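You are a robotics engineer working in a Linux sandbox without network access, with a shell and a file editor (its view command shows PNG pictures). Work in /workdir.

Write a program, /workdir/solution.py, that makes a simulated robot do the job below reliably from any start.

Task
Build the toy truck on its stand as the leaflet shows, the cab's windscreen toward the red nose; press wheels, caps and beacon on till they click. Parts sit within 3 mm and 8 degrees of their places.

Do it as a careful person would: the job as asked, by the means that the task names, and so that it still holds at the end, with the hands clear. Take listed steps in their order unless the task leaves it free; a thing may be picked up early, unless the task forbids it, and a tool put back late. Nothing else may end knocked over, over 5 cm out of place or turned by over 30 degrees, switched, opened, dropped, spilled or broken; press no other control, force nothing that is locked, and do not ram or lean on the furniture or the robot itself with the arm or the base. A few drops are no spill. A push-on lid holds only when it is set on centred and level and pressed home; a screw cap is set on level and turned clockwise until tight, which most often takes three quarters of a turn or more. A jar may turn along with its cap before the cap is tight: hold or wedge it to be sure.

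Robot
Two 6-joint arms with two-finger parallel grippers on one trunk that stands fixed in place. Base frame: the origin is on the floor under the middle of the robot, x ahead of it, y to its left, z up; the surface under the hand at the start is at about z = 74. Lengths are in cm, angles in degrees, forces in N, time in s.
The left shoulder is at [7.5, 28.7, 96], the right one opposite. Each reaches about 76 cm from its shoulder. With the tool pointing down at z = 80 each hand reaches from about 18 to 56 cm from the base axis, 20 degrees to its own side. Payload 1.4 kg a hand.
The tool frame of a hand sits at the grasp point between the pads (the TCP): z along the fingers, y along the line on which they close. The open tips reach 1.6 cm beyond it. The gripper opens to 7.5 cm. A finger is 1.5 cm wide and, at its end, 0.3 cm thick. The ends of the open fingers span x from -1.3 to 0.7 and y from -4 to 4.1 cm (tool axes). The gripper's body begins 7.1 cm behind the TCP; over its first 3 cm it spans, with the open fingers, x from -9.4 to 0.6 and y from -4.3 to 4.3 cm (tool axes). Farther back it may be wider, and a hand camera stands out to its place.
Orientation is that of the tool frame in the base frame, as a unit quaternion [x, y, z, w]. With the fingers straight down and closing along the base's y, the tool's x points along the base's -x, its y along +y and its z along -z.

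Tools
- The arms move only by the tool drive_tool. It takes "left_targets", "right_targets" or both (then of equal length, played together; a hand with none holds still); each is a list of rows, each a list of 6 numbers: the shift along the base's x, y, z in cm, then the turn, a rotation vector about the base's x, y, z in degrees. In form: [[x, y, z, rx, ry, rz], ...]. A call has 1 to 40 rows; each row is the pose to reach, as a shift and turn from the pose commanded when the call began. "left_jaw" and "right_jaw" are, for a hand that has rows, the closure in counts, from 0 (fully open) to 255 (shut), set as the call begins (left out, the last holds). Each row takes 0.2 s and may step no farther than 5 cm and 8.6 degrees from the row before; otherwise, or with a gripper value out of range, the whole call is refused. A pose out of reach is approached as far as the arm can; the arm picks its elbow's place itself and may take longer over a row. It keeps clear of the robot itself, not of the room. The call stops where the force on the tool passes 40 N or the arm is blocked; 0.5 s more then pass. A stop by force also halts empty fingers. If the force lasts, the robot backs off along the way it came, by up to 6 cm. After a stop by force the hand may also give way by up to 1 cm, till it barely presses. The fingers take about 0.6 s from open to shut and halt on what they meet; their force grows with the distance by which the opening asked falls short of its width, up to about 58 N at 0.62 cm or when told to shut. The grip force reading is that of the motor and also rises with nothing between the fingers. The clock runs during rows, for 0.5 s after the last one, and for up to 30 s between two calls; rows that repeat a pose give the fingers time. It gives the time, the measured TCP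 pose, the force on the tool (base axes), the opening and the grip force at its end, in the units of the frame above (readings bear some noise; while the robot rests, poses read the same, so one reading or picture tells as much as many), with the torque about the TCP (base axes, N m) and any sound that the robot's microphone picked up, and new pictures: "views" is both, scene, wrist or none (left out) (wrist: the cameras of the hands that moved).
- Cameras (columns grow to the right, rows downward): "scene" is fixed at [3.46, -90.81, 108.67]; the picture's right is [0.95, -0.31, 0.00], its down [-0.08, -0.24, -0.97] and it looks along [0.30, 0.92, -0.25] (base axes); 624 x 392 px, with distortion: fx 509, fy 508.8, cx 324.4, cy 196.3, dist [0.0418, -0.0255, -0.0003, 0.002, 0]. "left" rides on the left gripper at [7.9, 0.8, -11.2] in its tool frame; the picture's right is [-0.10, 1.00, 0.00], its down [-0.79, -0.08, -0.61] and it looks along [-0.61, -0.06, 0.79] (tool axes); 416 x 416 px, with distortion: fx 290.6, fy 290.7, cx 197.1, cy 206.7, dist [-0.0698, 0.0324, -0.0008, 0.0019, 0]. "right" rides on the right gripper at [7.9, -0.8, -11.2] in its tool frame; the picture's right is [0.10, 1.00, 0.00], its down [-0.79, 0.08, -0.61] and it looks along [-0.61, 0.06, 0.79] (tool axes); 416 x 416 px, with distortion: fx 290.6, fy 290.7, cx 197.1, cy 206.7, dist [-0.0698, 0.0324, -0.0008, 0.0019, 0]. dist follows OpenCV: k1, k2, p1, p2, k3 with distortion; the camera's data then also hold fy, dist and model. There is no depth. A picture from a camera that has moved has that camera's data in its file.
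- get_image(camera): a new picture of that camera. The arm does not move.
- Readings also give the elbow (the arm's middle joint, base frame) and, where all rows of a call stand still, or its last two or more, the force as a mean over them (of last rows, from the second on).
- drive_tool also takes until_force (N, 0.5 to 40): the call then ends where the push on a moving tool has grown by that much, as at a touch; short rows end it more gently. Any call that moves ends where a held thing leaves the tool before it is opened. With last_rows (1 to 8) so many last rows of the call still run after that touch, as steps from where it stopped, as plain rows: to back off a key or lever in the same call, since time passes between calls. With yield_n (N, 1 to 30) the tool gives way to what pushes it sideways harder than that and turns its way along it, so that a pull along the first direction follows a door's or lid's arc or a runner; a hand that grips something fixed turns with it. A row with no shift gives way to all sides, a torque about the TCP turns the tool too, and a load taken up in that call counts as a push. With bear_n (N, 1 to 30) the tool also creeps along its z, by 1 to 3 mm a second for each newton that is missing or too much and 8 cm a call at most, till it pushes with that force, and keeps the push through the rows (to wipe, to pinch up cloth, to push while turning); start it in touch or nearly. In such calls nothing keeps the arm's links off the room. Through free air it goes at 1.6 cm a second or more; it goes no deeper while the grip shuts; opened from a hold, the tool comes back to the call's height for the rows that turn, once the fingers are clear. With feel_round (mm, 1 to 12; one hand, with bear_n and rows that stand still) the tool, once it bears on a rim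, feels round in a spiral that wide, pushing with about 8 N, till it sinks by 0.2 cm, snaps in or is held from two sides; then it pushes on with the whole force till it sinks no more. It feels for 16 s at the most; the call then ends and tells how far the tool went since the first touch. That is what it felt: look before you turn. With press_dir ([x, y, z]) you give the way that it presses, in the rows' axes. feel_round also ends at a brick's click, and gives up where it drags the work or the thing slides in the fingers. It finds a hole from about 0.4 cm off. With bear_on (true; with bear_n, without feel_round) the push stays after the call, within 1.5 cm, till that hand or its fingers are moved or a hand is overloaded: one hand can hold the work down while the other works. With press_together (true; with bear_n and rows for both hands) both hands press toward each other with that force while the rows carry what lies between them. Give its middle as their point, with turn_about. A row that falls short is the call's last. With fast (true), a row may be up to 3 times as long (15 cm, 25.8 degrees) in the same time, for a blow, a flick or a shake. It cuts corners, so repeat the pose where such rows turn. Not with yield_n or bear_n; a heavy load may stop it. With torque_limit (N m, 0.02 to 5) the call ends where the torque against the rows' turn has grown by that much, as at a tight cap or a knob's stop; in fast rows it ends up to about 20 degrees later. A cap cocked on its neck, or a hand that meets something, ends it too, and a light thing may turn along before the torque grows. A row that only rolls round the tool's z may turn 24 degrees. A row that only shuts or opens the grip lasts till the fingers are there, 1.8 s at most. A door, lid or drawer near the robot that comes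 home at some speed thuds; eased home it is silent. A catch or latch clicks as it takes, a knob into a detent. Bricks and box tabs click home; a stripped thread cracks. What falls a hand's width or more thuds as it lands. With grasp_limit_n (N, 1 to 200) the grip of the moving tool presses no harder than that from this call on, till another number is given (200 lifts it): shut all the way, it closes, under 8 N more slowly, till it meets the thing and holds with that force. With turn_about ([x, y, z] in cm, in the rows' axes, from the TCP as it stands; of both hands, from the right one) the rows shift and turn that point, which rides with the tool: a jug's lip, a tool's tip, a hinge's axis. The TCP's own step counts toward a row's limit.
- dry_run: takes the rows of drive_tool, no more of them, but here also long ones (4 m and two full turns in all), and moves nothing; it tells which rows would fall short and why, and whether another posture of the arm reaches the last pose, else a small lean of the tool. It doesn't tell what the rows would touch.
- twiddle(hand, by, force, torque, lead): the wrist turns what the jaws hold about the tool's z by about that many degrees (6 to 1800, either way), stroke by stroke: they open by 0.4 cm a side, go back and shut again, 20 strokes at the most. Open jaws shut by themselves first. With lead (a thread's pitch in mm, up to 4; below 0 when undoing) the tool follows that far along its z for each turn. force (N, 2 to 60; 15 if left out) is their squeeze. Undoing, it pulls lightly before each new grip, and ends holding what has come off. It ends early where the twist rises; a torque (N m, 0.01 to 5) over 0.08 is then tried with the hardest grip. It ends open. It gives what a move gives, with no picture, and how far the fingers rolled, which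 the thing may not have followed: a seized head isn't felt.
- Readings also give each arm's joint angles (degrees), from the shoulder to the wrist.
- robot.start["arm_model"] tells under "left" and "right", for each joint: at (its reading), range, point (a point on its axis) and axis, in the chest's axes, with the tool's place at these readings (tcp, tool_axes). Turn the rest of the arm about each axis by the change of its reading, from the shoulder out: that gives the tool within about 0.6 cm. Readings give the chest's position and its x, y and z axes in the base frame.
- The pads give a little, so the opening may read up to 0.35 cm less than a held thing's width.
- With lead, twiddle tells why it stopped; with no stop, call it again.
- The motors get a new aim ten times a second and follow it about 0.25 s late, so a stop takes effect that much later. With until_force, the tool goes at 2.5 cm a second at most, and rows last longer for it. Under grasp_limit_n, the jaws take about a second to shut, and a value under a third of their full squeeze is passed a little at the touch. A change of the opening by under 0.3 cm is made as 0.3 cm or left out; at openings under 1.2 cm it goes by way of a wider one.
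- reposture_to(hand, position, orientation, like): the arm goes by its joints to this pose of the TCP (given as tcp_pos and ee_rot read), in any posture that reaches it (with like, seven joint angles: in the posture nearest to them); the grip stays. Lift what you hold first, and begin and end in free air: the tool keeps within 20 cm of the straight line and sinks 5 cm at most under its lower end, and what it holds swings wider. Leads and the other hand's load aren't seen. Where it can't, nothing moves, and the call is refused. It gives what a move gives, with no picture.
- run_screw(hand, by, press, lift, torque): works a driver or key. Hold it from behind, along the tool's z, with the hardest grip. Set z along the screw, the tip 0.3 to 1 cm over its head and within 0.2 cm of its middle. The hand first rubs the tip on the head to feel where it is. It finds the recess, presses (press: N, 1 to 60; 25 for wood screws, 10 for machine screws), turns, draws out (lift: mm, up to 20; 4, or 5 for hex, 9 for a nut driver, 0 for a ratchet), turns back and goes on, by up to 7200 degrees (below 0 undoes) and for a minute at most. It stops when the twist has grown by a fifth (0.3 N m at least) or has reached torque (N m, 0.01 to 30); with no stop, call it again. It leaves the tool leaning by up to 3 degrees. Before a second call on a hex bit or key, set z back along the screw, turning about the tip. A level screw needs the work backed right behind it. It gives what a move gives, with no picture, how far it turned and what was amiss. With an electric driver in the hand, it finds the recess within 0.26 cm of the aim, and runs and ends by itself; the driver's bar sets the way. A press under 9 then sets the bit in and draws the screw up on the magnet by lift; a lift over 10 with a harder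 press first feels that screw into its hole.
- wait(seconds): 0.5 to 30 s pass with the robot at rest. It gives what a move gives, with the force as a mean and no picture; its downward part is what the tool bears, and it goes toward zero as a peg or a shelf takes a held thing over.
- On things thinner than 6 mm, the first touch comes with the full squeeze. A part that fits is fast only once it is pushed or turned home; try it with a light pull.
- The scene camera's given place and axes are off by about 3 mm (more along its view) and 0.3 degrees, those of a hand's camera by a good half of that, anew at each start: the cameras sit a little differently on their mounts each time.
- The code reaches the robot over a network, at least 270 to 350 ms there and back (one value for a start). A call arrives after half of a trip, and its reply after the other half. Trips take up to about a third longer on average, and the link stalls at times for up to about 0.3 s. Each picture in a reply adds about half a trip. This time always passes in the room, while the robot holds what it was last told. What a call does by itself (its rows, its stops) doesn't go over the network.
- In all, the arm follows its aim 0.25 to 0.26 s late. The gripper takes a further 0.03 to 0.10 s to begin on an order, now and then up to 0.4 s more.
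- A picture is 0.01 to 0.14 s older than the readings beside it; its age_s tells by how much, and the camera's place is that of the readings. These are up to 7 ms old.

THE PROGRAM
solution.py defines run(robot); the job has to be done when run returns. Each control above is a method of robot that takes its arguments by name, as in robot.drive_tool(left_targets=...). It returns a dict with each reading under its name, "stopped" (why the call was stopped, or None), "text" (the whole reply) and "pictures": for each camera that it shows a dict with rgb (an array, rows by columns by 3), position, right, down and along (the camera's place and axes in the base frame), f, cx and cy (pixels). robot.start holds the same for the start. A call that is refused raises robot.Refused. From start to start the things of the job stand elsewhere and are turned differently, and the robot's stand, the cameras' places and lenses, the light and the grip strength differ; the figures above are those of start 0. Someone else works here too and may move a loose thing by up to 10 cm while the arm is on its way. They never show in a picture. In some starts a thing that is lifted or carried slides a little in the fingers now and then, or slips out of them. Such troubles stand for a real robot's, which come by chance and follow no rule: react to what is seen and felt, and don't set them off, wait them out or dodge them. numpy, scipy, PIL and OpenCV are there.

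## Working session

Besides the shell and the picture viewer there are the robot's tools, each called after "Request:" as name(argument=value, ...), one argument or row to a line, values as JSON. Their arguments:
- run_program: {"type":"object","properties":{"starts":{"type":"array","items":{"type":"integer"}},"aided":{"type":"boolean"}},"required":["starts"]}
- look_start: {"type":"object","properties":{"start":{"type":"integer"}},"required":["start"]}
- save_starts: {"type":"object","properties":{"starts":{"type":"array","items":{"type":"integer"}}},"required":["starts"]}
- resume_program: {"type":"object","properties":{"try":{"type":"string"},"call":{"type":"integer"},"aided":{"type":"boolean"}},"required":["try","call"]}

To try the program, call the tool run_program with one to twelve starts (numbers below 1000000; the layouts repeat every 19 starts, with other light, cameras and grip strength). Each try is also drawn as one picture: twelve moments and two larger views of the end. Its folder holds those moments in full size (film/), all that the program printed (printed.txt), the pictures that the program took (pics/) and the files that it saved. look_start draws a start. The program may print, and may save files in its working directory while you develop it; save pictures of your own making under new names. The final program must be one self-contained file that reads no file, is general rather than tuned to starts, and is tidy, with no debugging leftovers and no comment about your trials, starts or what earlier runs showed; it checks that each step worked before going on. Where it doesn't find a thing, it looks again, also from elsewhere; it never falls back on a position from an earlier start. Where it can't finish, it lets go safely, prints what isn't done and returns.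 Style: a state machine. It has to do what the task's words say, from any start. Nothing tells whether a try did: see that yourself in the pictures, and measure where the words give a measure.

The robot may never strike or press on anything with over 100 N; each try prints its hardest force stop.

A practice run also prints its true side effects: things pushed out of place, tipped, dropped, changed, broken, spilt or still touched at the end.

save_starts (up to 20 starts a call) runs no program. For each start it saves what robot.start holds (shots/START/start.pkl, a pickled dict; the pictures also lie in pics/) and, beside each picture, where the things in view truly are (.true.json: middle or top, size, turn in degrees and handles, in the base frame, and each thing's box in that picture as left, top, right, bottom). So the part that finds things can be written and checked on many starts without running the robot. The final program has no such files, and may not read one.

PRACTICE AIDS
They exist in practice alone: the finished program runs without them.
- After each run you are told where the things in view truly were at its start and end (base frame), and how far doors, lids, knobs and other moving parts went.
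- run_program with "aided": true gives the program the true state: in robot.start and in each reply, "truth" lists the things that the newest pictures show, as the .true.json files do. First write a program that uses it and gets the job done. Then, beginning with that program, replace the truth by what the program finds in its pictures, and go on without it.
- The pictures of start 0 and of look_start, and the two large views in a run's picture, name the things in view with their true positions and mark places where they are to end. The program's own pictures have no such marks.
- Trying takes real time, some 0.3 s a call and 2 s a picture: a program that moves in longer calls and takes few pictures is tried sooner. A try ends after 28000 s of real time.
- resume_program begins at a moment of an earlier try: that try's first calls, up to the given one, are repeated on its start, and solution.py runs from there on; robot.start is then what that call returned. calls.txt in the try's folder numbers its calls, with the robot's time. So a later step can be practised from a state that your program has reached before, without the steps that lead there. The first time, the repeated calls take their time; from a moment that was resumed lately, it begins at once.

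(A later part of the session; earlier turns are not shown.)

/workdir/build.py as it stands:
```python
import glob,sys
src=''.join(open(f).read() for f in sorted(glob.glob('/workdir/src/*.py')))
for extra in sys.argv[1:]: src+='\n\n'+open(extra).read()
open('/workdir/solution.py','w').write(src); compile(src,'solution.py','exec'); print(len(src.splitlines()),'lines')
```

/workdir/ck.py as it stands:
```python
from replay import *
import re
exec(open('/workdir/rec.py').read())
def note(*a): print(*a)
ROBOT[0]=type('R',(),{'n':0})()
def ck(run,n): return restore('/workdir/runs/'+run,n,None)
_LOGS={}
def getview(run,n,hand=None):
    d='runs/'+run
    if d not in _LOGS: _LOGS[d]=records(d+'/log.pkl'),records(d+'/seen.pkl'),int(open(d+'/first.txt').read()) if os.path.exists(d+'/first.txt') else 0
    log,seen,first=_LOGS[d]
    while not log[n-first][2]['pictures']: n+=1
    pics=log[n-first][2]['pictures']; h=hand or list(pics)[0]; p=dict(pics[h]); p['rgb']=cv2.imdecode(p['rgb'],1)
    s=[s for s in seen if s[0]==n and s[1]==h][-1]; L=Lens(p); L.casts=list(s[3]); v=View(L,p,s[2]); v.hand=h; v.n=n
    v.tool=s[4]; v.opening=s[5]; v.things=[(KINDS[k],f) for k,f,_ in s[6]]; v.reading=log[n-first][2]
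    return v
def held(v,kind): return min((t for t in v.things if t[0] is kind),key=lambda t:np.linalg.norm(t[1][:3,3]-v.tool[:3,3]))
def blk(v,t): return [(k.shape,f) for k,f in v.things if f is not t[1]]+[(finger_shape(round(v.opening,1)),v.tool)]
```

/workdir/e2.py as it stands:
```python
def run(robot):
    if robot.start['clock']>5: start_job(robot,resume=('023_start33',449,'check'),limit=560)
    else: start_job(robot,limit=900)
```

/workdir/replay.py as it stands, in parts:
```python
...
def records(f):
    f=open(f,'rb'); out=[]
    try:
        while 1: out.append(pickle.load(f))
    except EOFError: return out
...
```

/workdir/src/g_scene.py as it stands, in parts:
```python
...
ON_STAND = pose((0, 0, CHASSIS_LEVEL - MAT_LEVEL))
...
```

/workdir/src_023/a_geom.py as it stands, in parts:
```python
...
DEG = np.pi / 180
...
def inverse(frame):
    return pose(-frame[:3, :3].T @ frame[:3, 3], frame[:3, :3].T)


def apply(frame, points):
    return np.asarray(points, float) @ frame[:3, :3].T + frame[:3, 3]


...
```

```bash
cd /workdir; awk '{print}' runs/024_start33/notes.txt | grep -vE "^  #" | cut -c1-150 | head -120
```

```text
check @449 None right
  I verdict #450 cap False 0.7283984
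  I verdict #451 cap False 0.6751282
  SETBACK @451 check: the cap does not sit in its place
recover @451 None right
choose @451 None right
look_over @451 None right
choose @453 None right
study @453 cap right
choose @457 cap right
study @457 cap right
plan @458 cap right
  move cap right w 1.3 cost 1.3 z [ 0.05 -0.19 -0.98] [ 0.16  0.06 -0.99] from [ 43.  -47.   74.6] to [46.2  0.3 80.7] seat
pick @458 cap right
  I jaws #462 1.18 57.0 
bring @464 cap right
insert @465 cap right
  I mouth cap #467 off [-0.01 -0.02  1.21] ang 0.2 F [-1.  1.  4.] w 1.18 
  I   adv #468 off [ 0.04 -0.06  1.17] ang 0.1 F [-2.  3. 15.] w 1.18 
  I   adv #469 off [ 0.01 -0.08  1.4 ] ang 0.1 F [ 3. -2.  1.] w 1.18 
  I mouth cap #476 off [0.08 0.02 1.23] ang 0.1 F [-1.  4. 10.] w 1.18 
  I   adv #477 off [0.08 0.03 1.19] ang 0.3 F [ 3. -3. 15.] w 1.18 
  I   adv #478 off [ 0.04 -0.02  1.43] ang 0.4 F [ 1. -0.  6.] w 1.18 
  I mouth cap #481 off [ 0.04 -0.13  1.23] ang 0.4 F [-2.  4. 10.] w 1.18 
  I   adv #482 off [ 0.05 -0.13  1.2 ] ang 0.5 F [-0.  2. 16.] w 1.18 
  I   adv #483 off [-0.04 -0.12  1.43] ang 0.1 F [ 6. -6.  1.] w 1.18 
  I mouth cap #488 off [-0.01  0.    1.25] ang 0.3 F [0. 0. 8.] w 1.18 
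  I   adv #489 off [-0.01  0.01  1.21] ang 0.3 F [-0.  3. 17.] w 1.18 
  I   adv #490 off [-0.06 -0.02  1.43] ang 0.4 F [ 0. -0.  5.] w 1.18 
  I mouth cap #494 off [ 0.14 -0.05  1.24] ang 0.2 F [ 3. -4.  7.] w 1.18 
  I   adv #495 off [ 0.14 -0.04  1.2 ] ang 0.3 F [ 3. -3. 15.] w 1.18 
  I   adv #496 off [ 0.1  -0.06  1.44] ang 0.4 F [ 2. -3.  3.] w 1.18 
  I mouth cap #500 off [-0.04  0.03  1.27] ang 0.1 F [-2.  3.  8.] w 1.18 
  I   adv #501 off [-0.01  0.01  1.22] ang 0.2 F [-0.  2. 16.] w 1.18 
  I   adv #502 off [-0.14  0.03  1.43] ang 0.5 F [ 5. -5.  2.] w 1.18 
  SETBACK @502 insert: the cap does not go in
recover @502 cap right
put_down @503 cap right
  I   adv #505 off [47.18 -1.74 -5.98] ang 0.3 F [-1. -0.  1.] w 1.18 
choose @507 cap right
look_over @507 cap right
choose @508 cap right
study @508 cap right
plan @511 cap right
  move cap right w 1.3 cost 8.1 z [ 0.15 -0.09 -0.99] [ 0.03  0.08 -1.  ] from [47.2  0.2 80.4] to [ 32.3 -21.8  75.8] rest
pick @511 cap right
  I jaws #516 1.16 57.2 
put_down @518 cap right
study @522 cap right
plan @523 cap right
  move cap left w 1.3 cost 4.1 z [-0.27 -0.72 -0.64] [-0.13 -0.63 -0.76] from [ 32.1 -21.9  75.7] to [50.   0.2 80.6] seat
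pick @523 cap right
  I jaws #529 1.16 57.1 
bring @531 cap left
insert @533 cap left
  I mouth cap #536 off [-0.03  0.03  1.2 ] ang 0.1 F [-1. -4.  2.] w 1.14 
  I   adv #537 off [-0.02  0.    0.4 ] ang 0.2 F [1. 0. 1.] w 1.14 
  I   adv #538 off [-0.02  0.    0.18] ang 0.3 F [-0. -2.  3.] w 1.16 
  I push #539 None [ -0.  -0. -18.] [-0.06 -0.02  0.  ] heard: snap
release @539 cap left
  I in #539 off [ 0.02 -0.07  0.1 ] ang 0.3 F [-1. -6. -0.] w 1.16 heard: snap
check @541 cap left
  I verdict #541 cap True 1.0
  I sits cap #541 off [ 0. -0.  0.] ang 0.0 F [ 1.  3. -1.] w 1.84 
choose @541 cap left
study @541 cap left
plan @543 cap right
  move cap right w 1.3 cost 0.9 z [ 0.01 -0.01 -1.  ] [ 0.   -0.01 -1.  ] from [ 42.8 -46.6  74.7] to [46.2  0.3 80.6] seat
pick @543 cap right
  I jaws #547 1.14 56.9 
bring @549 cap right
  SETBACK @551 bring: the cap slipped out of the fingers
recover @551 cap right
choose @552 cap right
search @552 cap right
choose @555 cap right
search @555 cap right
choose @557 cap right
study @557 cap right
plan @558 cap right
  move cap right w 1.3 cost 1.0 z [ 0.01  0.   -1.  ] [-0. -0. -1.] from [ 42.5 -46.5  74.7] to [46.2  0.3 80.7] seat
pick @558 cap right
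Traceback (most recent call last):
  File "solution.py", line 3217, in start_job
    job.run(getattr(job,state))
    ~~~~~~~^^^^^^^^^^^^^^^^^^^^
  File "solution.py", line 2552, in run
    state = state()
  File "solution.py", line 3182, in g
    try: r=f(self)
           ~^^^^^^
  File "solution.py", line 2872, in pick
    hand.approach(scene.frame(thing) @ move.grasp, -up, 1.3)
    ~~~~~~~~~~~~~^^^^^^^^^^^^^^^^^^^^^^^^^^^^^^^^^^^^^^^^^^^
  File "solution.py", line 2005, in approach
    if not self.creep(path, **options):
           ~~~~~~~~~~^^^^^^^^^^^^^^^^^
  File "solution.py", line 1993, in creep
    return self.play([twisted(aim, self.lead) for aim in arm_chain(self.side, path)[2]], touching=True, **options)
           ~~~~~~~~~^^^^^^^^^^^^^^^^^^^^^^^^^^^^^^^^^^^^^^^^^^^^^^^^^^^^^^^^^^^^^^^^^^^^^^^^^^^^^^^^^^^^^^^^^^^^^^
  File "solution.py", line 1970, in play
    self.take(self.robot.drive_tool(**arguments))
              ~~~~~~~~~~~~~~~~~~~~~^^^^^^^^^^^^^
  File "solution.py", line 3121, in call
    if s.n>=s.limit or os.path.exists('/workdir/STOP'): raise Limit('dev limit')
                                                        ^^^^^^^^^^^^^^^^^^^^^^^^
<run_path>.Limit: dev limit
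```

```bash
cd /workdir && echo 'def run(robot): start_job(robot,limit=900)' > e2.py && python3 build.py rec.py e2.py && cp -r src src_025
```

```text
3222 lines
```

Request:
run_program(
  starts=[85,56,52,43,49,38,39,40,41,42,45,46],
  aided=true,
)

```text
start 85: the program ran to its end; ended at 2084 s after 653 calls; force stops 0; side effects: none; picture: runs/025_start85/film.png
truly, at the start (base frame, cm): drive motor middle [61.8, 45.1, 75.6], turned 111.0 degrees; drive motor middle [58.8, 24.5, 76.7], turned -94.0 degrees; drive motor middle [50.0, 43.5, 76.0], turned 135.0 degrees; drive motor middle [66.1, 28.2, 76.7], turned 9.0 degrees; spacer middle [58.8, -10.3, 76.2], turned 51.0 degrees; spacer middle [49.8, -12.3, 76.2], turned 60.0 degrees; spacer middle [52.0, -33.0, 75.1], turned 11.0 degrees; spacer middle [51.3, -27.1, 76.2], turned 30.0 degrees; truck deck middle [44.0, 6.5, 76.6], turned -91.0 degrees; truck cab middle [64.6, -21.4, 77.3], turned -67.0 degrees; battery pack middle [64.1, -11.1, 75.9], turned 157.0 degrees; bottle cap wheel middle [51.3, 27.2, 75.9], turned 180.0 degrees; bottle cap wheel middle [42.5, 27.7, 75.9], turned 38.0 degrees; bottle cap wheel middle [50.8, 35.0, 75.9], turned -90.0 degrees; bottle cap wheel middle [57.6, 32.8, 75.9], turned 112.0 degrees; post cap middle [54.1, -12.3, 75.8], turned 120.0 degrees
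truly, at the end (base frame, cm): drive motor middle [54.6, 10.6, 78.2], turned -88.0 degrees; drive motor middle [54.9, 2.3, 78.2], turned 92.0 degrees; drive motor middle [61.4, 2.5, 78.2], turned 93.0 degrees; drive motor middle [61.2, 10.8, 78.2], turned -88.0 degrees; spacer middle [56.4, -2.0, 78.2], turned -67.0 degrees; truck deck middle [58.1, 6.6, 79.9], turned -88.0 degrees; truck cab middle [58.3, 2.0, 82.0], turned -88.0 degrees; battery pack middle [58.0, 10.2, 80.6], turned -88.0 degrees; bottle cap wheel middle [53.0, 12.6, 78.2], turned 92.0 degrees; bottle cap wheel middle [53.5, 0.2, 78.2], turned -88.0 degrees; bottle cap wheel middle [63.0, 0.6, 78.2], turned -87.0 degrees; bottle cap wheel middle [62.6, 12.9, 78.2], turned 92.0 degrees; post cap middle [56.4, -1.9, 80.5], turned -108.0 degrees; post cap middle [55.8, 14.9, 80.5], turned 162.0 degrees; post cap middle [60.2, -1.8, 80.5], turned 20.0 degrees; post cap middle [59.6, 15.0, 80.5], turned 134.0 degrees
Setback: the motor does not sit in its place.
Setback: no room to press the part home.
Setback: the motor may have left its place.
calls 653 real 2452 cpu 257

start 56: the program ran to its end; ended at 1453 s after 468 calls; force stops 0; side effects: none; picture: runs/025_start56/film.png
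truly, at the start (base frame, cm): drive motor middle [33.7, 29.5, 75.6], turned 28.0 degrees; drive motor middle [43.9, 9.5, 76.7], turned -94.0 degrees; drive motor middle [56.6, 19.0, 75.6], turned -54.0 degrees; drive motor middle [50.2, 9.5, 76.7], turned -85.0 degrees; spacer middle [53.4, -18.4, 76.2], turned -18.0 degrees; spacer middle [22.7, -25.4, 75.1], turned 78.0 degrees; spacer middle [41.4, -31.8, 76.2], turned 21.0 degrees; spacer middle [23.9, -44.8, 75.1], turned -9.0 degrees; truck deck middle [29.0, -8.5, 76.6], turned -91.0 degrees; truck cab middle [39.5, -24.1, 77.3], turned 65.0 degrees; battery pack middle [28.4, -27.0, 75.9], turned -68.0 degrees; bottle cap wheel middle [27.8, 21.9, 75.9], turned 98.0 degrees; bottle cap wheel middle [38.4, 7.1, 75.9], turned 173.0 degrees; bottle cap wheel middle [49.1, 29.6, 74.8], turned 177.0 degrees; bottle cap wheel middle [37.9, 16.8, 75.9], turned 127.0 degrees; post cap middle [23.7, -28.4, 75.8], turned -37.0 degrees
truly, at the end (base frame, cm): drive motor middle [39.6, -4.4, 78.2], turned -89.0 degrees; drive motor middle [46.2, -4.2, 78.2], turned -88.0 degrees; drive motor middle [39.8, -12.7, 78.2], turned 91.0 degrees; spacer middle [45.1, -16.8, 78.2], turned -146.0 degrees; spacer middle [41.3, -16.9, 78.2], turned -30.0 degrees; truck deck middle [43.0, -8.5, 79.9], turned -89.0 degrees; truck cab middle [43.1, -13.1, 82.0], turned -89.0 degrees; battery pack middle [42.9, -4.8, 80.6], turned -89.0 degrees; bottle cap wheel middle [48.0, -14.5, 78.2], turned 92.0 degrees; bottle cap wheel middle [38.4, -14.8, 78.2], turned 91.0 degrees; bottle cap wheel middle [38.0, -2.4, 78.2], turned 92.0 degrees; bottle cap wheel middle [47.6, -2.1, 78.2], turned 92.0 degrees; post cap middle [41.3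, -16.9, 80.5], turned 5.0 degrees; post cap middle [45.1, -16.8, 80.5], turned -121.0 degrees; beacon middle [43.1, -13.1, 84.2], turned 162.0 degrees; red plug middle [46.9, 37.6, 74.6], turned -1.0 degrees
calls 468 real 1804 cpu 187

start 52: the program ran to its end; ended at 1698 s after 566 calls; force stops 0; side effects: none; picture: runs/025_start52/film.png
truly, at the start (base frame, cm): drive motor middle [46.0, 26.6, 76.4], turned 94.0 degrees; drive motor middle [47.2, 13.0, 76.7], turned -117.0 degrees; drive motor middle [54.3, 27.7, 76.2], turned 107.0 degrees; drive motor middle [55.8, 15.6, 76.7], turned -78.0 degrees; spacer middle [27.5, -33.6, 75.1], turned 2.0 degrees; spacer middle [53.0, -38.9, 76.2], turned 124.0 degrees; spacer middle [41.1, -44.3, 75.1], turned -42.0 degrees; spacer middle [37.9, -43.2, 75.1], turned 63.0 degrees; truck deck middle [34.0, -8.5, 76.6], turned -91.0 degrees; truck cab middle [40.9, -24.8, 77.3], turned -83.0 degrees; battery pack middle [54.0, -32.0, 75.9], turned -84.0 degrees; bottle cap wheel middle [29.6, 21.1, 75.9], turned 41.0 degrees; bottle cap wheel middle [30.7, 10.0, 75.9], turned 20.0 degrees; bottle cap wheel middle [36.6, 27.4, 75.4], turned 110.0 degrees; bottle cap wheel middle [40.7, 15.5, 75.9], turned -17.0 degrees; post cap middle [33.3, 3.4, 75.8], turned 110.0 degrees
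truly, at the end (base frame, cm): drive motor middle [44.6, -4.4, 78.2], turned -89.0 degrees; drive motor middle [51.2, -4.3, 78.2], turned -89.0 degrees; truck deck middle [47.9, -8.5, 79.9], turned -89.0 degrees; battery pack middle [47.9, -4.9, 80.6], turned 91.0 degrees; bottle cap wheel middle [52.7, -2.2, 78.2], turned 91.0 degrees; bottle cap wheel middle [43.2, -14.8, 78.2], turned 91.0 degrees; bottle cap wheel middle [43.1, -2.3, 78.2], turned -89.0 degrees; post cap middle [46.2, -16.9, 80.5], turned -76.0 degrees; post cap middle [46.0, -0.1, 80.5], turned 68.0 degrees; post cap middle [49.8, -0.1, 80.5], turned -47.0 degrees; red plug middle [51.9, 37.6, 74.6], turned -1.0 degrees
Setback: no way to take the motor.
Setback: the wheel is not to be seen clearly.
Setback: the wheel is not to be seen clearly.
calls 566 real 2213 cpu 224

start 43: the program ran to its end; ended at 2087 s after 676 calls; force stops 0; side effects: none; picture: runs/025_start43/film.png
truly, at the start (base frame, cm): drive motor middle [49.8, 39.8, 75.6], turned -157.0 degrees; drive motor middle [46.6, 16.1, 76.7], turned -176.0 degrees; drive motor middle [40.2, 32.9, 76.7], turned -107.0 degrees; drive motor middle [60.3, 19.3, 76.7], turned 64.0 degrees; spacer middle [38.0, 13.9, 76.2], turned -69.0 degrees; spacer middle [35.6, -11.5, 76.2], turned 48.0 degrees; spacer middle [34.2, -29.1, 76.2], turned -142.0 degrees; spacer middle [38.8, -32.3, 76.2], turned 31.0 degrees; truck deck middle [39.0, 1.5, 76.6], turned -91.0 degrees; truck cab middle [51.7, -18.6, 77.3], turned -174.0 degrees; battery pack middle [44.9, -19.2, 75.9], turned 36.0 degrees; bottle cap wheel middle [33.0, 32.8, 75.7], turned 123.0 degrees; bottle cap wheel middle [35.1, 23.4, 75.9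], turned -72.0 degrees; bottle cap wheel middle [49.6, 30.2, 75.9], turned -7.0 degrees; bottle cap wheel middle [45.8, 21.0, 75.9], turned -90.0 degrees; post cap middle [35.4, -19.6, 75.8], turned -67.0 degrees
truly, at the end (base frame, cm): drive motor middle [56.3, 5.8, 78.6], turned -87.0 degrees; drive motor middle [56.7, -2.5, 78.6], turned 93.0 degrees; drive motor middle [50.2, -2.8, 78.2], turned 93.0 degrees; drive motor middle [49.8, 5.5, 78.3], turned -88.0 degrees; truck deck middle [53.2, 1.5, 80.1], turned -87.0 degrees; battery pack middle [53.0, 5.2, 80.8], turned 93.0 degrees; bottle cap wheel middle [48.2, 7.5, 78.2], turned 90.0 degrees; bottle cap wheel middle [57.7, 7.9, 78.7], turned 70.0 degrees; bottle cap wheel middle [58.3, -4.5, 78.6], turned 92.0 degrees; bottle cap wheel middle [48.8, -4.9, 78.1], turned 95.0 degrees; post cap middle [54.6, 10.0, 80.9], turned 84.0 degrees; post cap middle [50.8, 9.8, 80.7], turned -110.0 degrees
Setback: the cap is not to be seen clearly.
Setback: the battery is not to be seen clearly.
Setback: the cab does not sit in its place.
Setback: the cab is not to be seen clearly.
calls 676 real 2515 cpu 263

start 49: the program ran to its end; ended at 1753 s after 546 calls; force stops 0; side effects: none; picture: runs/025_start49/film.png
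truly, at the start (base frame, cm): drive motor middle [49.5, 43.7, 76.1], turned -82.0 degrees; drive motor middle [53.8, 24.5, 76.7], turned -94.0 degrees; drive motor middle [45.9, 35.0, 76.7], turned -75.0 degrees; drive motor middle [60.2, 24.5, 76.7], turned -85.0 degrees; spacer middle [34.7, -6.0, 76.2], turned -18.0 degrees; spacer middle [38.2, -8.8, 76.2], turned -73.0 degrees; spacer middle [40.5, -19.4, 76.2], turned -84.0 degrees; spacer middle [47.1, -21.7, 76.2], turned -18.0 degrees; truck deck middle [39.0, 6.5, 76.6], turned -91.0 degrees; truck cab middle [57.7, -23.7, 77.3], turned 22.0 degrees; battery pack middle [44.4, -12.6, 75.9], turned -29.0 degrees; bottle cap wheel middle [35.2, 40.4, 75.9], turned 92.0 degrees; bottle cap wheel middle [32.8, 27.5, 75.7], turned 18.0 degrees; bottle cap wheel middle [52.2, 35.3, 75.9], turned -116.0 degrees; bottle cap wheel middle [47.3, 21.3, 75.9], turned -40.0 degrees; post cap middle [58.1, -11.7, 75.8], turned -141.0 degrees
truly, at the end (base frame, cm): drive motor middle [56.4, 2.4, 78.2], turned 90.0 degrees; drive motor middle [49.8, 2.4, 78.2], turned 90.0 degrees; drive motor middle [49.7, 10.7, 78.2], turned -90.0 degrees; drive motor middle [56.3, 10.7, 78.2], turned -90.0 degrees; spacer middle [51.2, -1.9, 78.2], turned 9.0 degrees; truck deck middle [53.1, 6.5, 79.9], turned -90.0 degrees; truck cab middle [53.2, 2.0, 82.0], turned -90.0 degrees; battery pack middle [53.1, 10.1, 80.6], turned 91.0 degrees; bottle cap wheel middle [57.9, 0.4, 78.2], turned -88.0 degrees; bottle cap wheel middle [57.8, 12.8, 78.2], turned -89.0 degrees; bottle cap wheel middle [48.2, 12.7, 78.2], turned 90.0 degrees; bottle cap wheel middle [48.3, 0.3, 78.2], turned -90.0 degrees; post cap middle [51.2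, -1.9, 80.5], turned -116.0 degrees; post cap middle [51.1, 14.9, 80.5], turned 172.0 degrees; post cap middle [54.9, 15.0, 80.5], turned -153.0 degrees; post cap middle [55.0, -1.8, 80.5], turned -11.0 degrees
calls 546 real 2169 cpu 193

start 38: the program ran to its end; ended at 1854 s after 559 calls; force stops 0; side effects: none; picture: runs/025_start38/film.png
truly, at the start (base frame, cm): drive motor middle [36.8, 27.0, 76.7], turned -163.0 degrees; drive motor middle [45.0, 12.2, 76.7], turned 100.0 degrees; drive motor middle [55.2, 33.3, 75.6], turned 73.0 degrees; drive motor middle [50.2, 14.5, 76.7], turned -85.0 degrees; spacer middle [21.6, -25.3, 74.6], turned 93.0 degrees; spacer middle [23.7, -21.1, 76.2], turned 123.0 degrees; spacer middle [41.7, -39.2, 75.1], turned 164.0 degrees; spacer middle [42.7, -28.6, 76.2], turned -95.0 degrees; truck deck middle [29.0, -3.5, 76.6], turned -91.0 degrees; truck cab middle [48.2, -35.5, 77.3], turned 166.0 degrees; battery pack middle [31.9, -18.9, 75.9], turned 12.0 degrees; bottle cap wheel middle [26.7, 21.5, 75.9], turned -105.0 degrees; bottle cap wheel middle [24.2, 11.0, 75.9], turned 102.0 degrees; bottle cap wheel middle [36.5, 34.7, 74.8], turned -60.0 degrees; bottle cap wheel middle [35.8, 16.0, 75.9], turned -90.0 degrees; post cap middle [55.7, -9.7, 74.9], turned 34.0 degrees
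truly, at the end (base frame, cm): drive motor middle [46.2, 0.7, 78.2], turned -89.0 degrees; drive motor middle [46.3, -7.6, 78.2], turned 90.0 degrees; drive motor middle [39.7, 0.6, 78.2], turned -89.0 degrees; drive motor middle [39.7, -7.6, 78.2], turned 91.0 degrees; spacer middle [41.1, -11.9, 78.2], turned -124.0 degrees; truck deck middle [42.9, -3.4, 79.9], turned -89.0 degrees; truck cab middle [43.0, -8.0, 82.0], turned -89.0 degrees; battery pack middle [42.9, 0.2, 80.6], turned 91.0 degrees; bottle cap wheel middle [47.8, -9.6, 78.2], turned -90.0 degrees; bottle cap wheel middle [38.1, 2.7, 78.2], turned 91.0 degrees; bottle cap wheel middle [38.3, -9.7, 78.2], turned 91.0 degrees; bottle cap wheel middle [47.7, 2.8, 78.2], turned -89.0 degrees; post cap middle [44.8, 5.0, 80.5], turned -35.0 degrees; post cap middle [41.0, 4.9, 80.5], turned 24.0 degrees; post cap middle [41.2, -11.9, 80.5], turned -136.0 degrees; beacon middle [43.0, -8.0, 84.2], turned 117.0 degrees
Setback: the cap is not to be seen clearly.
calls 559 real 2260 cpu 223

start 39: the program ran to its end; ended at 1534 s after 493 calls; force stops 0; side effects: none; picture: runs/025_start39/film.png
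truly, at the start (base frame, cm): drive motor middle [60.1, 17.6, 75.6], turned 81.0 degrees; drive motor middle [32.1, 23.6, 75.1], turned 180.0 degrees; drive motor middle [50.2, 22.8, 75.6], turned 157.0 degrees; drive motor middle [46.7, 2.0, 76.7], turned 19.0 degrees; spacer middle [34.4, -29.2, 76.2], turned -18.0 degrees; spacer middle [27.2, -14.7, 74.6], turned -96.0 degrees; spacer middle [36.4, -49.8, 75.1], turned -151.0 degrees; spacer middle [44.4, -49.8, 75.1], turned -138.0 degrees; truck deck middle [34.0, -13.5, 76.6], turned -91.0 degrees; truck cab middle [28.8, -31.9, 77.3], turned 14.0 degrees; battery pack middle [54.8, -30.8, 75.9], turned -90.0 degrees; bottle cap wheel middle [30.5, 15.8, 75.9], turned -144.0 degrees; bottle cap wheel middle [29.2, 8.0, 75.9], turned -18.0 degrees; bottle cap wheel middle [40.0, 18.4, 75.9], turned 14.0 degrees; bottle cap wheel middle [39.3, 7.9, 75.9], turned -15.0 degrees; post cap middle [54.1, -35.5, 75.8], turned 173.0 degrees
truly, at the end (base frame, cm): drive motor middle [44.7, -9.4, 78.2], turned -90.0 degrees; drive motor middle [44.8, -17.7, 78.2], turned 90.0 degrees; drive motor middle [51.3, -17.7, 78.2], turned 90.0 degrees; spacer middle [46.1, -22.0, 78.2], turned 1.0 degrees; spacer middle [49.9, -5.1, 78.2], turned 23.0 degrees; spacer middle [49.9, -21.9, 78.2], turned -99.0 degrees; truck deck middle [48.0, -13.6, 79.9], turned -90.0 degrees; truck cab middle [48.0, -18.2, 82.0], turned -90.0 degrees; battery pack middle [48.0, -10.0, 80.6], turned -90.0 degrees; bottle cap wheel middle [52.8, -7.3, 78.2], turned -90.0 degrees; bottle cap wheel middle [43.2, -7.4, 78.2], turned 90.0 degrees; bottle cap wheel middle [52.8, -19.7, 78.2], turned 90.0 degrees; bottle cap wheel middle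 [43.3, -19.7, 78.2], turned -90.0 degrees; post cap middle [46.1, -5.1, 80.5], turned 79.0 degrees; post cap middle [50.0, -21.9, 80.5], turned 139.0 degrees; post cap middle [49.9, -5.1, 80.5], turned 116.0 degrees
calls 493 real 2058 cpu 212

start 40: the program ran to its end; ended at 1428 s after 465 calls; force stops 0; side effects: none; picture: runs/025_start40/film.png
truly, at the start (base frame, cm): drive motor middle [40.5, 22.4, 76.7], turned -156.0 degrees; drive motor middle [38.9, 9.5, 76.7], turned -94.0 degrees; drive motor middle [49.5, 22.6, 76.4], turned -17.0 degrees; drive motor middle [45.5, 7.1, 76.7], turned 49.0 degrees; spacer middle [19.0, -15.7, 76.2], turned -107.0 degrees; spacer middle [24.8, -29.3, 76.2], turned 28.0 degrees; spacer middle [20.4, -34.1, 76.2], turned -113.0 degrees; spacer middle [39.2, -42.3, 76.2], turned -151.0 degrees; truck deck middle [24.0, -8.5, 76.6], turned -91.0 degrees; truck cab middle [32.6, -28.9, 77.3], turned -172.0 degrees; battery pack middle [44.0, -32.0, 75.9], turned -84.0 degrees; bottle cap wheel middle [23.9, 28.3, 74.8], turned -140.0 degrees; bottle cap wheel middle [22.3, 6.4, 75.9], turned -166.0 degrees; bottle cap wheel middle [34.0, 28.9, 74.8], turned -85.0 degrees; bottle cap wheel middle [30.8, 11.0, 75.9], turned -90.0 degrees; post cap middle [21.9, -21.7, 75.8], turned -155.0 degrees
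truly, at the end (base frame, cm): drive motor middle [34.8, -12.7, 78.2], turned 91.0 degrees; drive motor middle [41.2, -4.3, 78.2], turned -88.0 degrees; drive motor middle [34.6, -4.5, 78.2], turned -88.0 degrees; spacer middle [39.7, -0.1, 78.2], turned -140.0 degrees; truck deck middle [38.1, -8.4, 79.9], turned -89.0 degrees; truck cab middle [38.1, -13.1, 82.0], turned -89.0 degrees; battery pack middle [38.0, -4.8, 80.6], turned -89.0 degrees; bottle cap wheel middle [33.1, -2.5, 78.2], turned 91.0 degrees; bottle cap wheel middle [42.9, -14.6, 78.2], turned -89.0 degrees; bottle cap wheel middle [33.4, -14.8, 78.2], turned 91.0 degrees; bottle cap wheel middle [42.7, -2.2, 78.2], turned 92.0 degrees; post cap middle [39.7, -0.1, 80.5], turned -175.0 degrees; post cap middle [36.3, -16.9, 80.5], turned 145.0 degrees; post cap middle [40.1, -16.9, 80.5], turned 145.0 degrees; post cap middle [35.9, -0.1, 80.5], turned 95.0 degrees; beacon middle [38.1, -13.1, 84.2], turned -86.0 degrees
Setback: the left hand was held up.
calls 465 real 1865 cpu 178

start 41: the program ran to its end; ended at 1398 s after 459 calls; force stops 0; side effects: none; picture: runs/025_start41/film.png
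truly, at the start (base frame, cm): drive motor middle [46.8, 33.2, 76.7], turned 156.0 degrees; drive motor middle [45.2, 17.8, 76.7], turned -173.0 degrees; drive motor middle [41.0, 39.1, 75.6], turned 28.0 degrees; drive motor middle [29.1, 20.9, 76.7], turned -98.0 degrees; spacer middle [44.9, -23.4, 76.2], turned -4.0 degrees; spacer middle [43.7, -19.7, 76.2], turned -149.0 degrees; spacer middle [33.0, -34.2, 75.1], turned 130.0 degrees; spacer middle [25.7, -29.5, 76.2], turned -63.0 degrees; truck deck middle [24.0, 1.5, 76.6], turned -91.0 degrees; truck cab middle [33.0, -19.7, 77.3], turned 115.0 degrees; battery pack middle [47.9, -11.1, 75.9], turned -66.0 degrees; bottle cap wheel middle [24.2, 38.6, 74.8], turned 0.0 degrees; bottle cap wheel middle [22.4, 16.2, 75.9], turned 75.0 degrees; bottle cap wheel middle [31.1, 34.4, 75.9], turned -70.0 degrees; bottle cap wheel middle [21.1, 31.4, 75.9], turned -26.0 degrees; post cap middle [36.0, -14.0, 75.8], turned 86.0 degrees
truly, at the end (base frame, cm): drive motor middle [34.6, -2.5, 78.2], turned 88.0 degrees; drive motor middle [41.4, 5.6, 78.2], turned -92.0 degrees; drive motor middle [41.2, -2.7, 78.2], turned 88.0 degrees; drive motor middle [34.8, 5.7, 78.2], turned -92.0 degrees; spacer middle [35.8, -6.8, 78.2], turned -100.0 degrees; truck deck middle [38.0, 1.5, 79.9], turned -92.0 degrees; truck cab middle [37.9, -3.1, 82.0], turned -92.0 degrees; battery pack middle [38.1, 5.1, 80.6], turned -92.0 degrees; bottle cap wheel middle [33.4, 7.8, 78.2], turned 88.0 degrees; bottle cap wheel middle [43.0, 7.6, 78.2], turned 88.0 degrees; bottle cap wheel middle [33.0, -4.5, 78.2], turned 88.0 degrees; bottle cap wheel middle [42.6, -4.8, 78.2], turned -92.0 degrees; post cap middle [39.6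, -6.9, 80.5], turned 93.0 degrees; post cap middle [35.8, -6.8, 80.5], turned 129.0 degrees; post cap middle [36.3, 10.0, 80.5], turned 141.0 degrees; beacon middle [37.9, -3.1, 84.2], turned 137.0 degrees
calls 459 real 1805 cpu 170

start 42: the program ran to its end; ended at 1627 s after 509 calls; force stops 0; side effects: none; picture: runs/025_start42/film.png
truly, at the start (base frame, cm): drive motor middle [38.0, 28.0, 75.6], turned -156.0 degrees; drive motor middle [45.2, 6.0, 76.7], turned 92.0 degrees; drive motor middle [49.1, 19.9, 76.7], turned 117.0 degrees; drive motor middle [50.3, 9.3, 76.7], turned -118.0 degrees; spacer middle [24.4, -23.9, 76.2], turned -177.0 degrees; spacer middle [47.7, -40.2, 76.2], turned -101.0 degrees; spacer middle [27.3, -44.4, 75.1], turned -34.0 degrees; spacer middle [27.7, -34.8, 76.2], turned -86.0 degrees; truck deck middle [29.0, -8.5, 76.6], turned -91.0 degrees; truck cab middle [49.6, -24.8, 77.3], turned 150.0 degrees; battery pack middle [49.0, -32.0, 75.9], turned -84.0 degrees; bottle cap wheel middle [28.0, 20.0, 75.9], turned -90.0 degrees; bottle cap wheel middle [24.5, 28.0, 74.8], turned 38.0 degrees; bottle cap wheel middle [34.4, 19.3, 75.9], turned -57.0 degrees; bottle cap wheel middle [38.0, 10.0, 75.9], turned 28.0 degrees; post cap middle [22.1, -31.3, 74.6], turned -90.0 degrees
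truly, at the end (base frame, cm): battery pack middle [43.0, -4.9, 80.6], turned -91.0 degrees; post cap middle [45.0, -0.1, 80.5], turned 50.0 degrees; beacon middle [42.9, -13.0, 84.2], turned -175.0 degrees; duster middle [54.9, -60.3, 75.7], its own corners [[49.4, -58.3, 74.3], [52.6, -67.1, 74.3], [65.3, -68.0, 74.3], [56.5, -45.2, 74.6]], 46% lying open
Setback: the cap is the wrong way round.
calls 509 real 2008 cpu 181

start 45: the program ran to its end; ended at 1634 s after 522 calls; force stops 0; side effects: none; picture: runs/025_start45/film.png
truly, at the start (base frame, cm): drive motor middle [44.8, 28.2, 76.7], turned -83.0 degrees; drive motor middle [37.5, 16.3, 76.7], turned -147.0 degrees; drive motor middle [26.3, 38.8, 75.6], turned 91.0 degrees; drive motor middle [45.2, 19.5, 76.7], turned -85.0 degrees; spacer middle [30.9, -15.2, 76.2], turned 141.0 degrees; spacer middle [32.1, -33.2, 75.1], turned -65.0 degrees; spacer middle [20.8, -33.9, 75.1], turned 102.0 degrees; truck deck middle [24.0, 1.5, 76.6], turned -91.0 degrees; truck cab middle [36.5, -16.5, 77.3], turned -174.0 degrees; battery pack middle [44.9, -16.2, 75.9], turned -89.0 degrees; bottle cap wheel middle [18.7, 35.2, 75.9], turned 147.0 degrees; bottle cap wheel middle [20.8, 18.3, 75.9], turned -108.0 degrees; bottle cap wheel middle [38.3, 38.8, 74.8], turned -149.0 degrees; bottle cap wheel middle [38.6, 27.0, 75.9], turned -28.0 degrees; post cap middle [33.5, -21.5, 75.8], turned -132.0 degrees; post cap middle [40.6, -16.3, 75.8], turned 179.0 degrees
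truly, at the end (base frame, cm): drive motor middle [41.3, 5.6, 78.2], turned -91.0 degrees; drive motor middle [34.6, -2.6, 78.2], turned 89.0 degrees; drive motor middle [34.7, 5.7, 78.2], turned -91.0 degrees; drive motor middle [41.2, -2.7, 78.2], turned 89.0 degrees; truck deck middle [38.0, 1.5, 79.9], turned -91.0 degrees; truck cab middle [37.8, -3.1, 82.0], turned -91.0 degrees; battery pack middle [38.1, 5.1, 80.6], turned -91.0 degrees; bottle cap wheel middle [42.9, 7.6, 78.2], turned -91.0 degrees; bottle cap wheel middle [33.1, -4.7, 78.2], turned -91.0 degrees; bottle cap wheel middle [33.3, 7.7, 78.2], turned 89.0 degrees; bottle cap wheel middle [42.6, -4.8, 78.2], turned -91.0 degrees; post cap middle [35.9, -6.9, 80.5], turned 18.0 degrees; post cap middle [40.0, 9.9, 80.5], turned -65.0 degrees; post cap middle [36.2, 9.9, 80.5], turned -145.0 degrees; post cap middle [39.7, -6.9, 80.5], turned 4.0 degrees; beacon middle [37.8, -3.1, 84.2], turned -51.0 degrees
Setback: the cap did not click.
calls 522 real 2085 cpu 216

start 46: the program ran to its end; ended at 1572 s after 499 calls; force stops 0; side effects: none; picture: runs/025_start46/film.png
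truly, at the start (base frame, cm): drive motor middle [50.2, 34.8, 75.6], turned 13.0 degrees; drive motor middle [29.7, 15.4, 76.7], turned 148.0 degrees; drive motor middle [40.5, 26.0, 76.7], turned 78.0 degrees; drive motor middle [55.2, 14.5, 76.7], turned -85.0 degrees; spacer middle [54.0, -35.5, 76.2], turned 113.0 degrees; spacer middle [32.4, -19.8, 76.2], turned -67.0 degrees; spacer middle [38.2, -40.1, 75.1], turned 164.0 degrees; spacer middle [47.3, -26.8, 76.2], turned 53.0 degrees; truck deck middle [34.0, -3.5, 76.6], turned -91.0 degrees; truck cab middle [53.5, -20.1, 77.3], turned 89.0 degrees; battery pack middle [42.5, -22.8, 75.9], turned -104.0 degrees; bottle cap wheel middle [33.7, 31.3, 75.6], turned -44.0 degrees; bottle cap wheel middle [30.0, 22.2, 75.9], turned -78.0 degrees; bottle cap wheel middle [60.7, 30.7, 74.8], turned -169.0 degrees; bottle cap wheel middle [42.9, 15.7, 75.9], turned 4.0 degrees; post cap middle [36.3, -23.4, 75.8], turned 31.0 degrees
truly, at the end (base frame, cm): drive motor middle [44.6, 0.6, 78.2], turned -88.0 degrees; drive motor middle [44.8, -7.8, 78.2], turned 92.0 degrees; spacer middle [50.2, -11.8, 78.2], turned 148.0 degrees; spacer middle [46.3, -12.0, 78.2], turned 77.0 degrees; truck deck middle [48.0, -3.5, 79.9], turned -88.0 degrees; truck cab middle [48.1, -8.1, 82.0], turned -88.0 degrees; battery pack middle [47.9, 0.2, 80.6], turned -88.0 degrees; bottle cap wheel middle [43.4, -9.8, 78.2], turned 92.0 degrees; bottle cap wheel middle [53.0, -9.5, 78.2], turned -89.0 degrees; bottle cap wheel middle [43.0, 2.6, 78.2], turned 92.0 degrees; bottle cap wheel middle [52.6, 2.8, 78.2], turned 92.0 degrees; post cap middle [46.3, -12.0, 80.5], turned -47.0 degrees; post cap middle [45.8, 4.8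, 80.5], turned 121.0 degrees; post cap middle [50.1, -11.8, 80.5], turned 173.0 degrees; post cap middle [49.6, 5.0, 80.5], turned -120.0 degrees; beacon middle [48.1, -8.1, 84.2], turned 114.0 degrees
calls 499 real 1998 cpu 185
```

```bash
cd /workdir && export OMP_NUM_THREADS=1 OPENBLAS_NUM_THREADS=1; for d in runs/025_start*; do echo $d snaps $(python3 - <<E
from replay import *
print(sum('snap' in str(r.get('heard')) for _,_,r in records('$d/log.pkl')), [ (i,r.get('heard')) for i,(_,_,r) in enumerate(records('$d/log.pkl')) if r.get('heard') and 'snap' not in str(r.get('heard'))])
E
); grep SETBACK $d/notes.txt | cut -c1-110; done; python3 last.py 025; cat last.py
```

```text
runs/025_start38 snaps 9 []
  SETBACK @447 study: the cap is not to be seen clearly
runs/025_start39 snaps 9 []
runs/025_start40 snaps 9 []
  SETBACK @320 pick: the left hand was held up
runs/025_start41 snaps 9 []
runs/025_start42 snaps 9 []
  SETBACK @425 bring: the cap is the wrong way round
runs/025_start43 snaps 9 []
  SETBACK @497 study: the cap is not to be seen clearly
  SETBACK @549 study: the battery is not to be seen clearly
  SETBACK @602 check: the cab does not sit in its place
  SETBACK @617 study: the cab is not to be seen clearly
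runs/025_start45 snaps 9 []
  SETBACK @420 insert: the cap did not click
runs/025_start46 snaps 9 []
runs/025_start49 snaps 9 []
runs/025_start52 snaps 9 []
  SETBACK @56 plan: no way to take the motor
  SETBACK @268 study: the wheel is not to be seen clearly
  SETBACK @315 study: the wheel is not to be seen clearly
runs/025_start56 snaps 9 []
runs/025_start85 snaps 9 []
  SETBACK @185 check: the motor does not sit in its place
  SETBACK @265 squeeze: no room to press the part home
  SETBACK @274 check: the motor may have left its place
from ck import *
import ck as CK, glob, sys
from PIL import Image
ims=[]
for d in sorted(glob.glob('runs/%s_*'%sys.argv[1]),key=lambda d:int(d.split('start')[1])):
    run=d[5:]; CK._LOGS.clear(); seen=records(d+'/seen.pkl'); v=getview(run,seen[-1][0]); F=[f for k,f in v.things if k is CHASSIS][0]
    im=np.clip(v.rgb,0,255).astype(np.uint8)[10:-10,10:-10]; im=cv2.resize(im[:330],(330,262),interpolation=cv2.INTER_AREA); cv2.putText(im,run[9:],(2,14),0,0.5,(255,255,0),1); ims.append(im)
while len(ims)%4: ims.append(np.zeros_like(ims[0]))
Image.fromarray(np.vstack([np.hstack(ims[i:i+4]) for i in range(0,len(ims),4)])).save('v/a.png')
```

View /workdir/v/a.png

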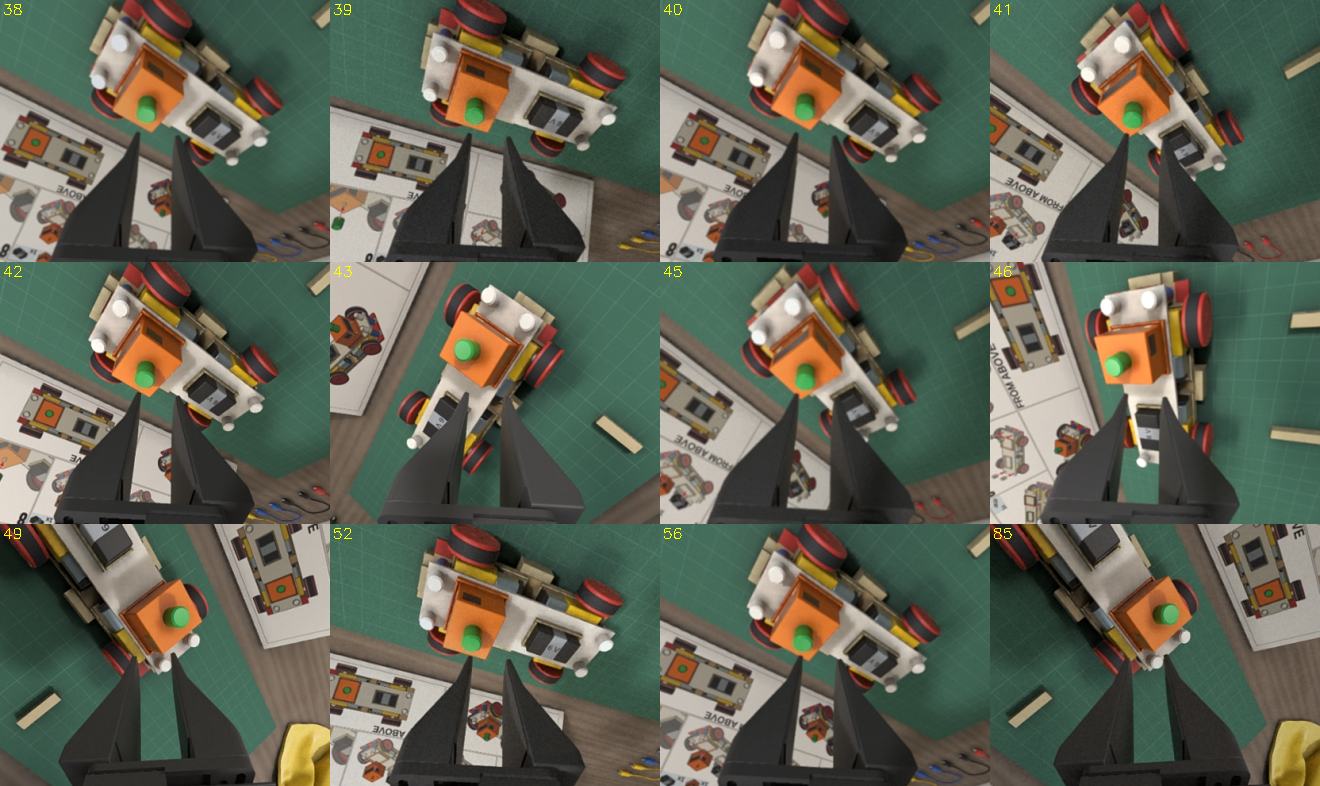

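```bash
cd /workdir && export OMP_NUM_THREADS=1 OPENBLAS_NUM_THREADS=1; cat > t100.py <<'E'
from ck import *
import sys
run=sys.argv[1].replace('_','_start'); L=records('runs/'+run+'/log.pkl'); S={s[0]:s for s in records('runs/'+run+'/seen.pkl')}
def things(r):
    tr=r.get('truth') or []; return tr.get('things',[]) if isinstance(tr,dict) else tr
last={}; le=None
for n,(_,kw,r) in enumerate(L):
    if n not in S: continue
    C=[f for k,f,_ in S[n][6] if k=='chassis']; M=[f for k,f,_ in S[n][6] if k=='mat']
    if not C: continue
    rel=inverse(M[0]@ON_STAND)@C[0]; e=np.r_[rel[:3,3],Rotation.from_matrix(rel[:3,:3]).as_rotvec()/DEG]; ch=False
    for x in things(r):
        c=np.array(x['centre'])
        if x['name']=='drive motor':
            l=apply(inverse(C[0]),c)
            if abs(abs(l[0])-4.15)<1 and abs(abs(l[1])-3.3)<1 and abs(l[2]-1.1)<0.9:
                k=(l[0]>0,l[1]>0)
                if k not in last or np.abs(last[k]-c).max()>float(sys.argv[2]): ch=True; last[k]=c
    if ch or le is None or np.abs(le-e)[3:5].max()>1: le=e; print(n,'est',e.round(2),'true',' '.join(str(last[k].round(2)) for k in sorted(last)))
E
python3 t100.py 025_43 0.15; sed -n '/^STAND\|^def stand\|^CHASSIS\|def chassis/,+14p' src/c_parts.py | head -70
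```

```text
3 est [-0.   -0.   -0.   -0.01 -0.02 -0.  ] true 
57 est [-0.    0.02  0.   -0.02 -0.07 -0.02] true [49.5  5.8 79. ]
61 est [-0.01  0.03 -0.    0.03 -0.03 -0.28] true [49.7  5.7 78.2]
90 est [-0.04  0.03  0.    0.03 -0.11 -0.23] true [49.7  5.7 78.2] [56.4  5.7 78.9]
93 est [-0.04  0.03  0.   -0.02 -0.09 -0.22] true [49.7  5.7 78.2] [56.2  5.8 79. ]
95 est [-0.05  0.04  0.   -0.03 -0.12 -0.23] true [49.7  5.7 78.2] [56.4  5.7 78.5]
96 est [-0.05  0.03  0.   -0.05 -0.12 -0.21] true [49.7  5.7 78.2] [56.4  5.7 78.2]
123 est [-0.05  0.06 -0.01 -0.17 -0.08 -0.27] true [49.7  5.7 78.2] [56.4  5.7 78.2] [49.6 -2.7 78.9]
124 est [-0.05  0.06 -0.01 -0.15 -0.08 -0.26] true [49.7  5.7 78.2] [56.4  5.7 78.2] [49.8 -2.7 79.1]
125 est [-0.05  0.06 -0.01 -0.18 -0.07 -0.26] true [49.7  5.7 78.2] [56.4  5.7 78.2] [49.6 -2.8 78.9]
128 est [-0.05  0.06 -0.   -0.15 -0.08 -0.25] true [49.7  5.7 78.2] [56.4  5.7 78.2] [49.7 -2.5 79.1]
129 est [-0.05  0.09 -0.   -0.16 -0.07 -0.06] true [49.7  5.7 78.2] [56.4  5.7 78.2] [49.8 -2.5 78.4]
130 est [-0.04  0.09 -0.   -0.14 -0.06 -0.  ] true [49.7  5.7 78.2] [56.4  5.7 78.2] [49.8 -2.5 78.2]
171 est [-0.04  0.08 -0.01 -0.05  0.08 -0.03] true [49.7  5.7 78.2] [56.4  5.7 78.2] [49.8 -2.5 78.2] [56.2 -2.7 79. ]
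173 est [-0.03  0.09 -0.01 -0.05  0.07  0.05] true [49.7  5.7 78.2] [56.4  5.7 78.2] [49.8 -2.5 78.2] [56.3 -2.6 78.6]
174 est [-0.03  0.09 -0.01 -0.04  0.07  0.08] true [49.7  5.7 78.2] [56.4  5.7 78.2] [49.8 -2.5 78.2] [56.3 -2.6 78.4]
176 est [-0.02  0.08 -0.01 -0.05  0.08  0.05] true [49.7  5.7 78.2] [56.4  5.7 78.2] [49.8 -2.5 78.2] [56.3 -2.6 78.2]
202 est [-0.01  0.05 -0.02  0.19 -0.11  0.88] true [49.7  5.7 78.2] [56.2  5.7 78.2] [49.8 -2.5 78.2] [56.3 -2.6 78.2]
244 est [-0.01 -0.04  0.    0.25 -0.   -0.23] true [49.7  5.7 78.2] [56.2  5.7 78.2] [49.8 -2.5 78.2] [56.1 -2.7 78.3]
252 est [ 0.01  0.02  0.   -0.09  0.11  0.25] true [49.7  5.7 78.2] [56.2  5.7 78.2] [49.8 -2.7 78.2] [56.3 -2.7 78.2]
276 est [ 0.02  0.04  0.    0.13  0.04 -0.13] true [49.7  5.7 78.2] [56.4  5.6 78.2] [49.8 -2.7 78.2] [56.3 -2.7 78.2]
334 est [-0.02  0.05  0.    0.08  0.09  1.28] true [49.7  5.7 78.2] [56.2  5.8 78.2] [49.8 -2.7 78.2] [56.4 -2.5 78.2]
610 est [-0.05  0.06 -0.04  0.2  -0.02  1.1 ] true [49.8  5.5 78.2] [56.3  5.8 78.6] [50.1 -2.8 78.2] [56.7 -2.5 78.6]
612 est [-0.15  0.28  0.    1.52 -0.01  2.41] true [49.8  5.5 78.2] [56.3  5.8 78.6] [50.1 -2.8 78.2] [56.7 -2.5 78.6]
630 est [-0.04  0.3   0.12  2.54 -0.1   2.43] true [49.8  5.5 78.2] [56.3  5.8 78.6] [50.1 -2.8 78.2] [56.7 -2.5 78.6]
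def chassis_shape():
    """x points to the nose, and the origin is on the plate's top."""
    solids = [box(-9.3, 9.3, -3.9, 3.9, -0.4, 0, 'wood')]
    for sx, sy in CORNERS:
        solids += fence(sx * 0.7, sx * 7.6, sy * 1.4, sy * 3.9, 0.2, 0.6, 'wood')
        solids.append(cylinder(0.24, 0, POST_HEIGHT, 'wood', sx * POST_X, sy * POST_Y, count=12))
    marks = [patch(rectangle(7.7, 9.3, *across), 0, 'red', 'any') for across in ((-3.9, -2.7), (-1.1, 1.1), (2.7, 3.9))]
    return Shape(solids, marks, step=0.25)


def stand_shape():
    """The rail and the blocks between which the chassis lies loose, in its frame."""
    floor = MAT_LEVEL - CHASSIS_LEVEL
    solids = [box(-10.2, 10.2, -2.15, 2.15, floor, -0.4, 'wood')]
    for side in (1, -1):
CHASSIS = Kind('chassis', 1, chassis_shape(), 'wood', [])
STAND = Kind('stand', 1, stand_shape(), 'wood', [])
MAT = Kind('mat', 1, mat_shape(), 'mat', [])
LEAFLET = Kind('leaflet', 1, leaflet_shape(), 'white', [])
DECK = Kind('deck', 1, deck_shape(), 'orange', rolled(0), (1.5, 16), anchor=(4.6, 0, 0.3))
MOTOR = Kind('motor', 4, motor_shape(), 'yellow', rolled(0, 90, -90, 140, -140) + pitched(90, -90), (2, 22), anchor=(1.3, 0, 0))
WHEEL = Kind('wheel', 4, wheel_shape(), 'red', rolled(0, 90), (2, 26), spun=True)
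SPACER = Kind('spacer', 4, sleeve_shape('blue', 0.64, 2.28, 0.27), 'blue', rolled(0, 90), (0.6, 6), spun=True, period=180)
CAP = Kind('cap', 4, sleeve_shape('grey', 0.64, 1.4, 0.25, 'white'), 'bright', rolled(0, 90), (0.5, 4.5), spun=True)
BEACON = Kind('beacon', 1, sleeve_shape('green', 0.79, 1.5, 0.25, 'green'), 'green', rolled(0, 90), (0.8, 7), spun=True)
CAB = Kind('cab', 1, cab_shape(), 'orange', rolled(0, 90, -90) + pitched(90, -90), (7, 45), grip=7)
BATTERY = Kind('battery', 1, battery_shape(), 'bright', rolled(0, 90), (1.5, 9), period=180)
LOOSE_KINDS = [DECK, MOTOR, WHEEL, CAB, SPACER, BEACON, CAP, BATTERY]
HOLLOW, SLEEVES = [WHEEL, CAP, BEACON], [SPACER, CAP, BEACON]
HALF_TURNS = {kind: pose(rotation=turn(EZ if kind is CAB else EX, np.pi)) for kind in HOLLOW + [CAB, MOTOR]}
```

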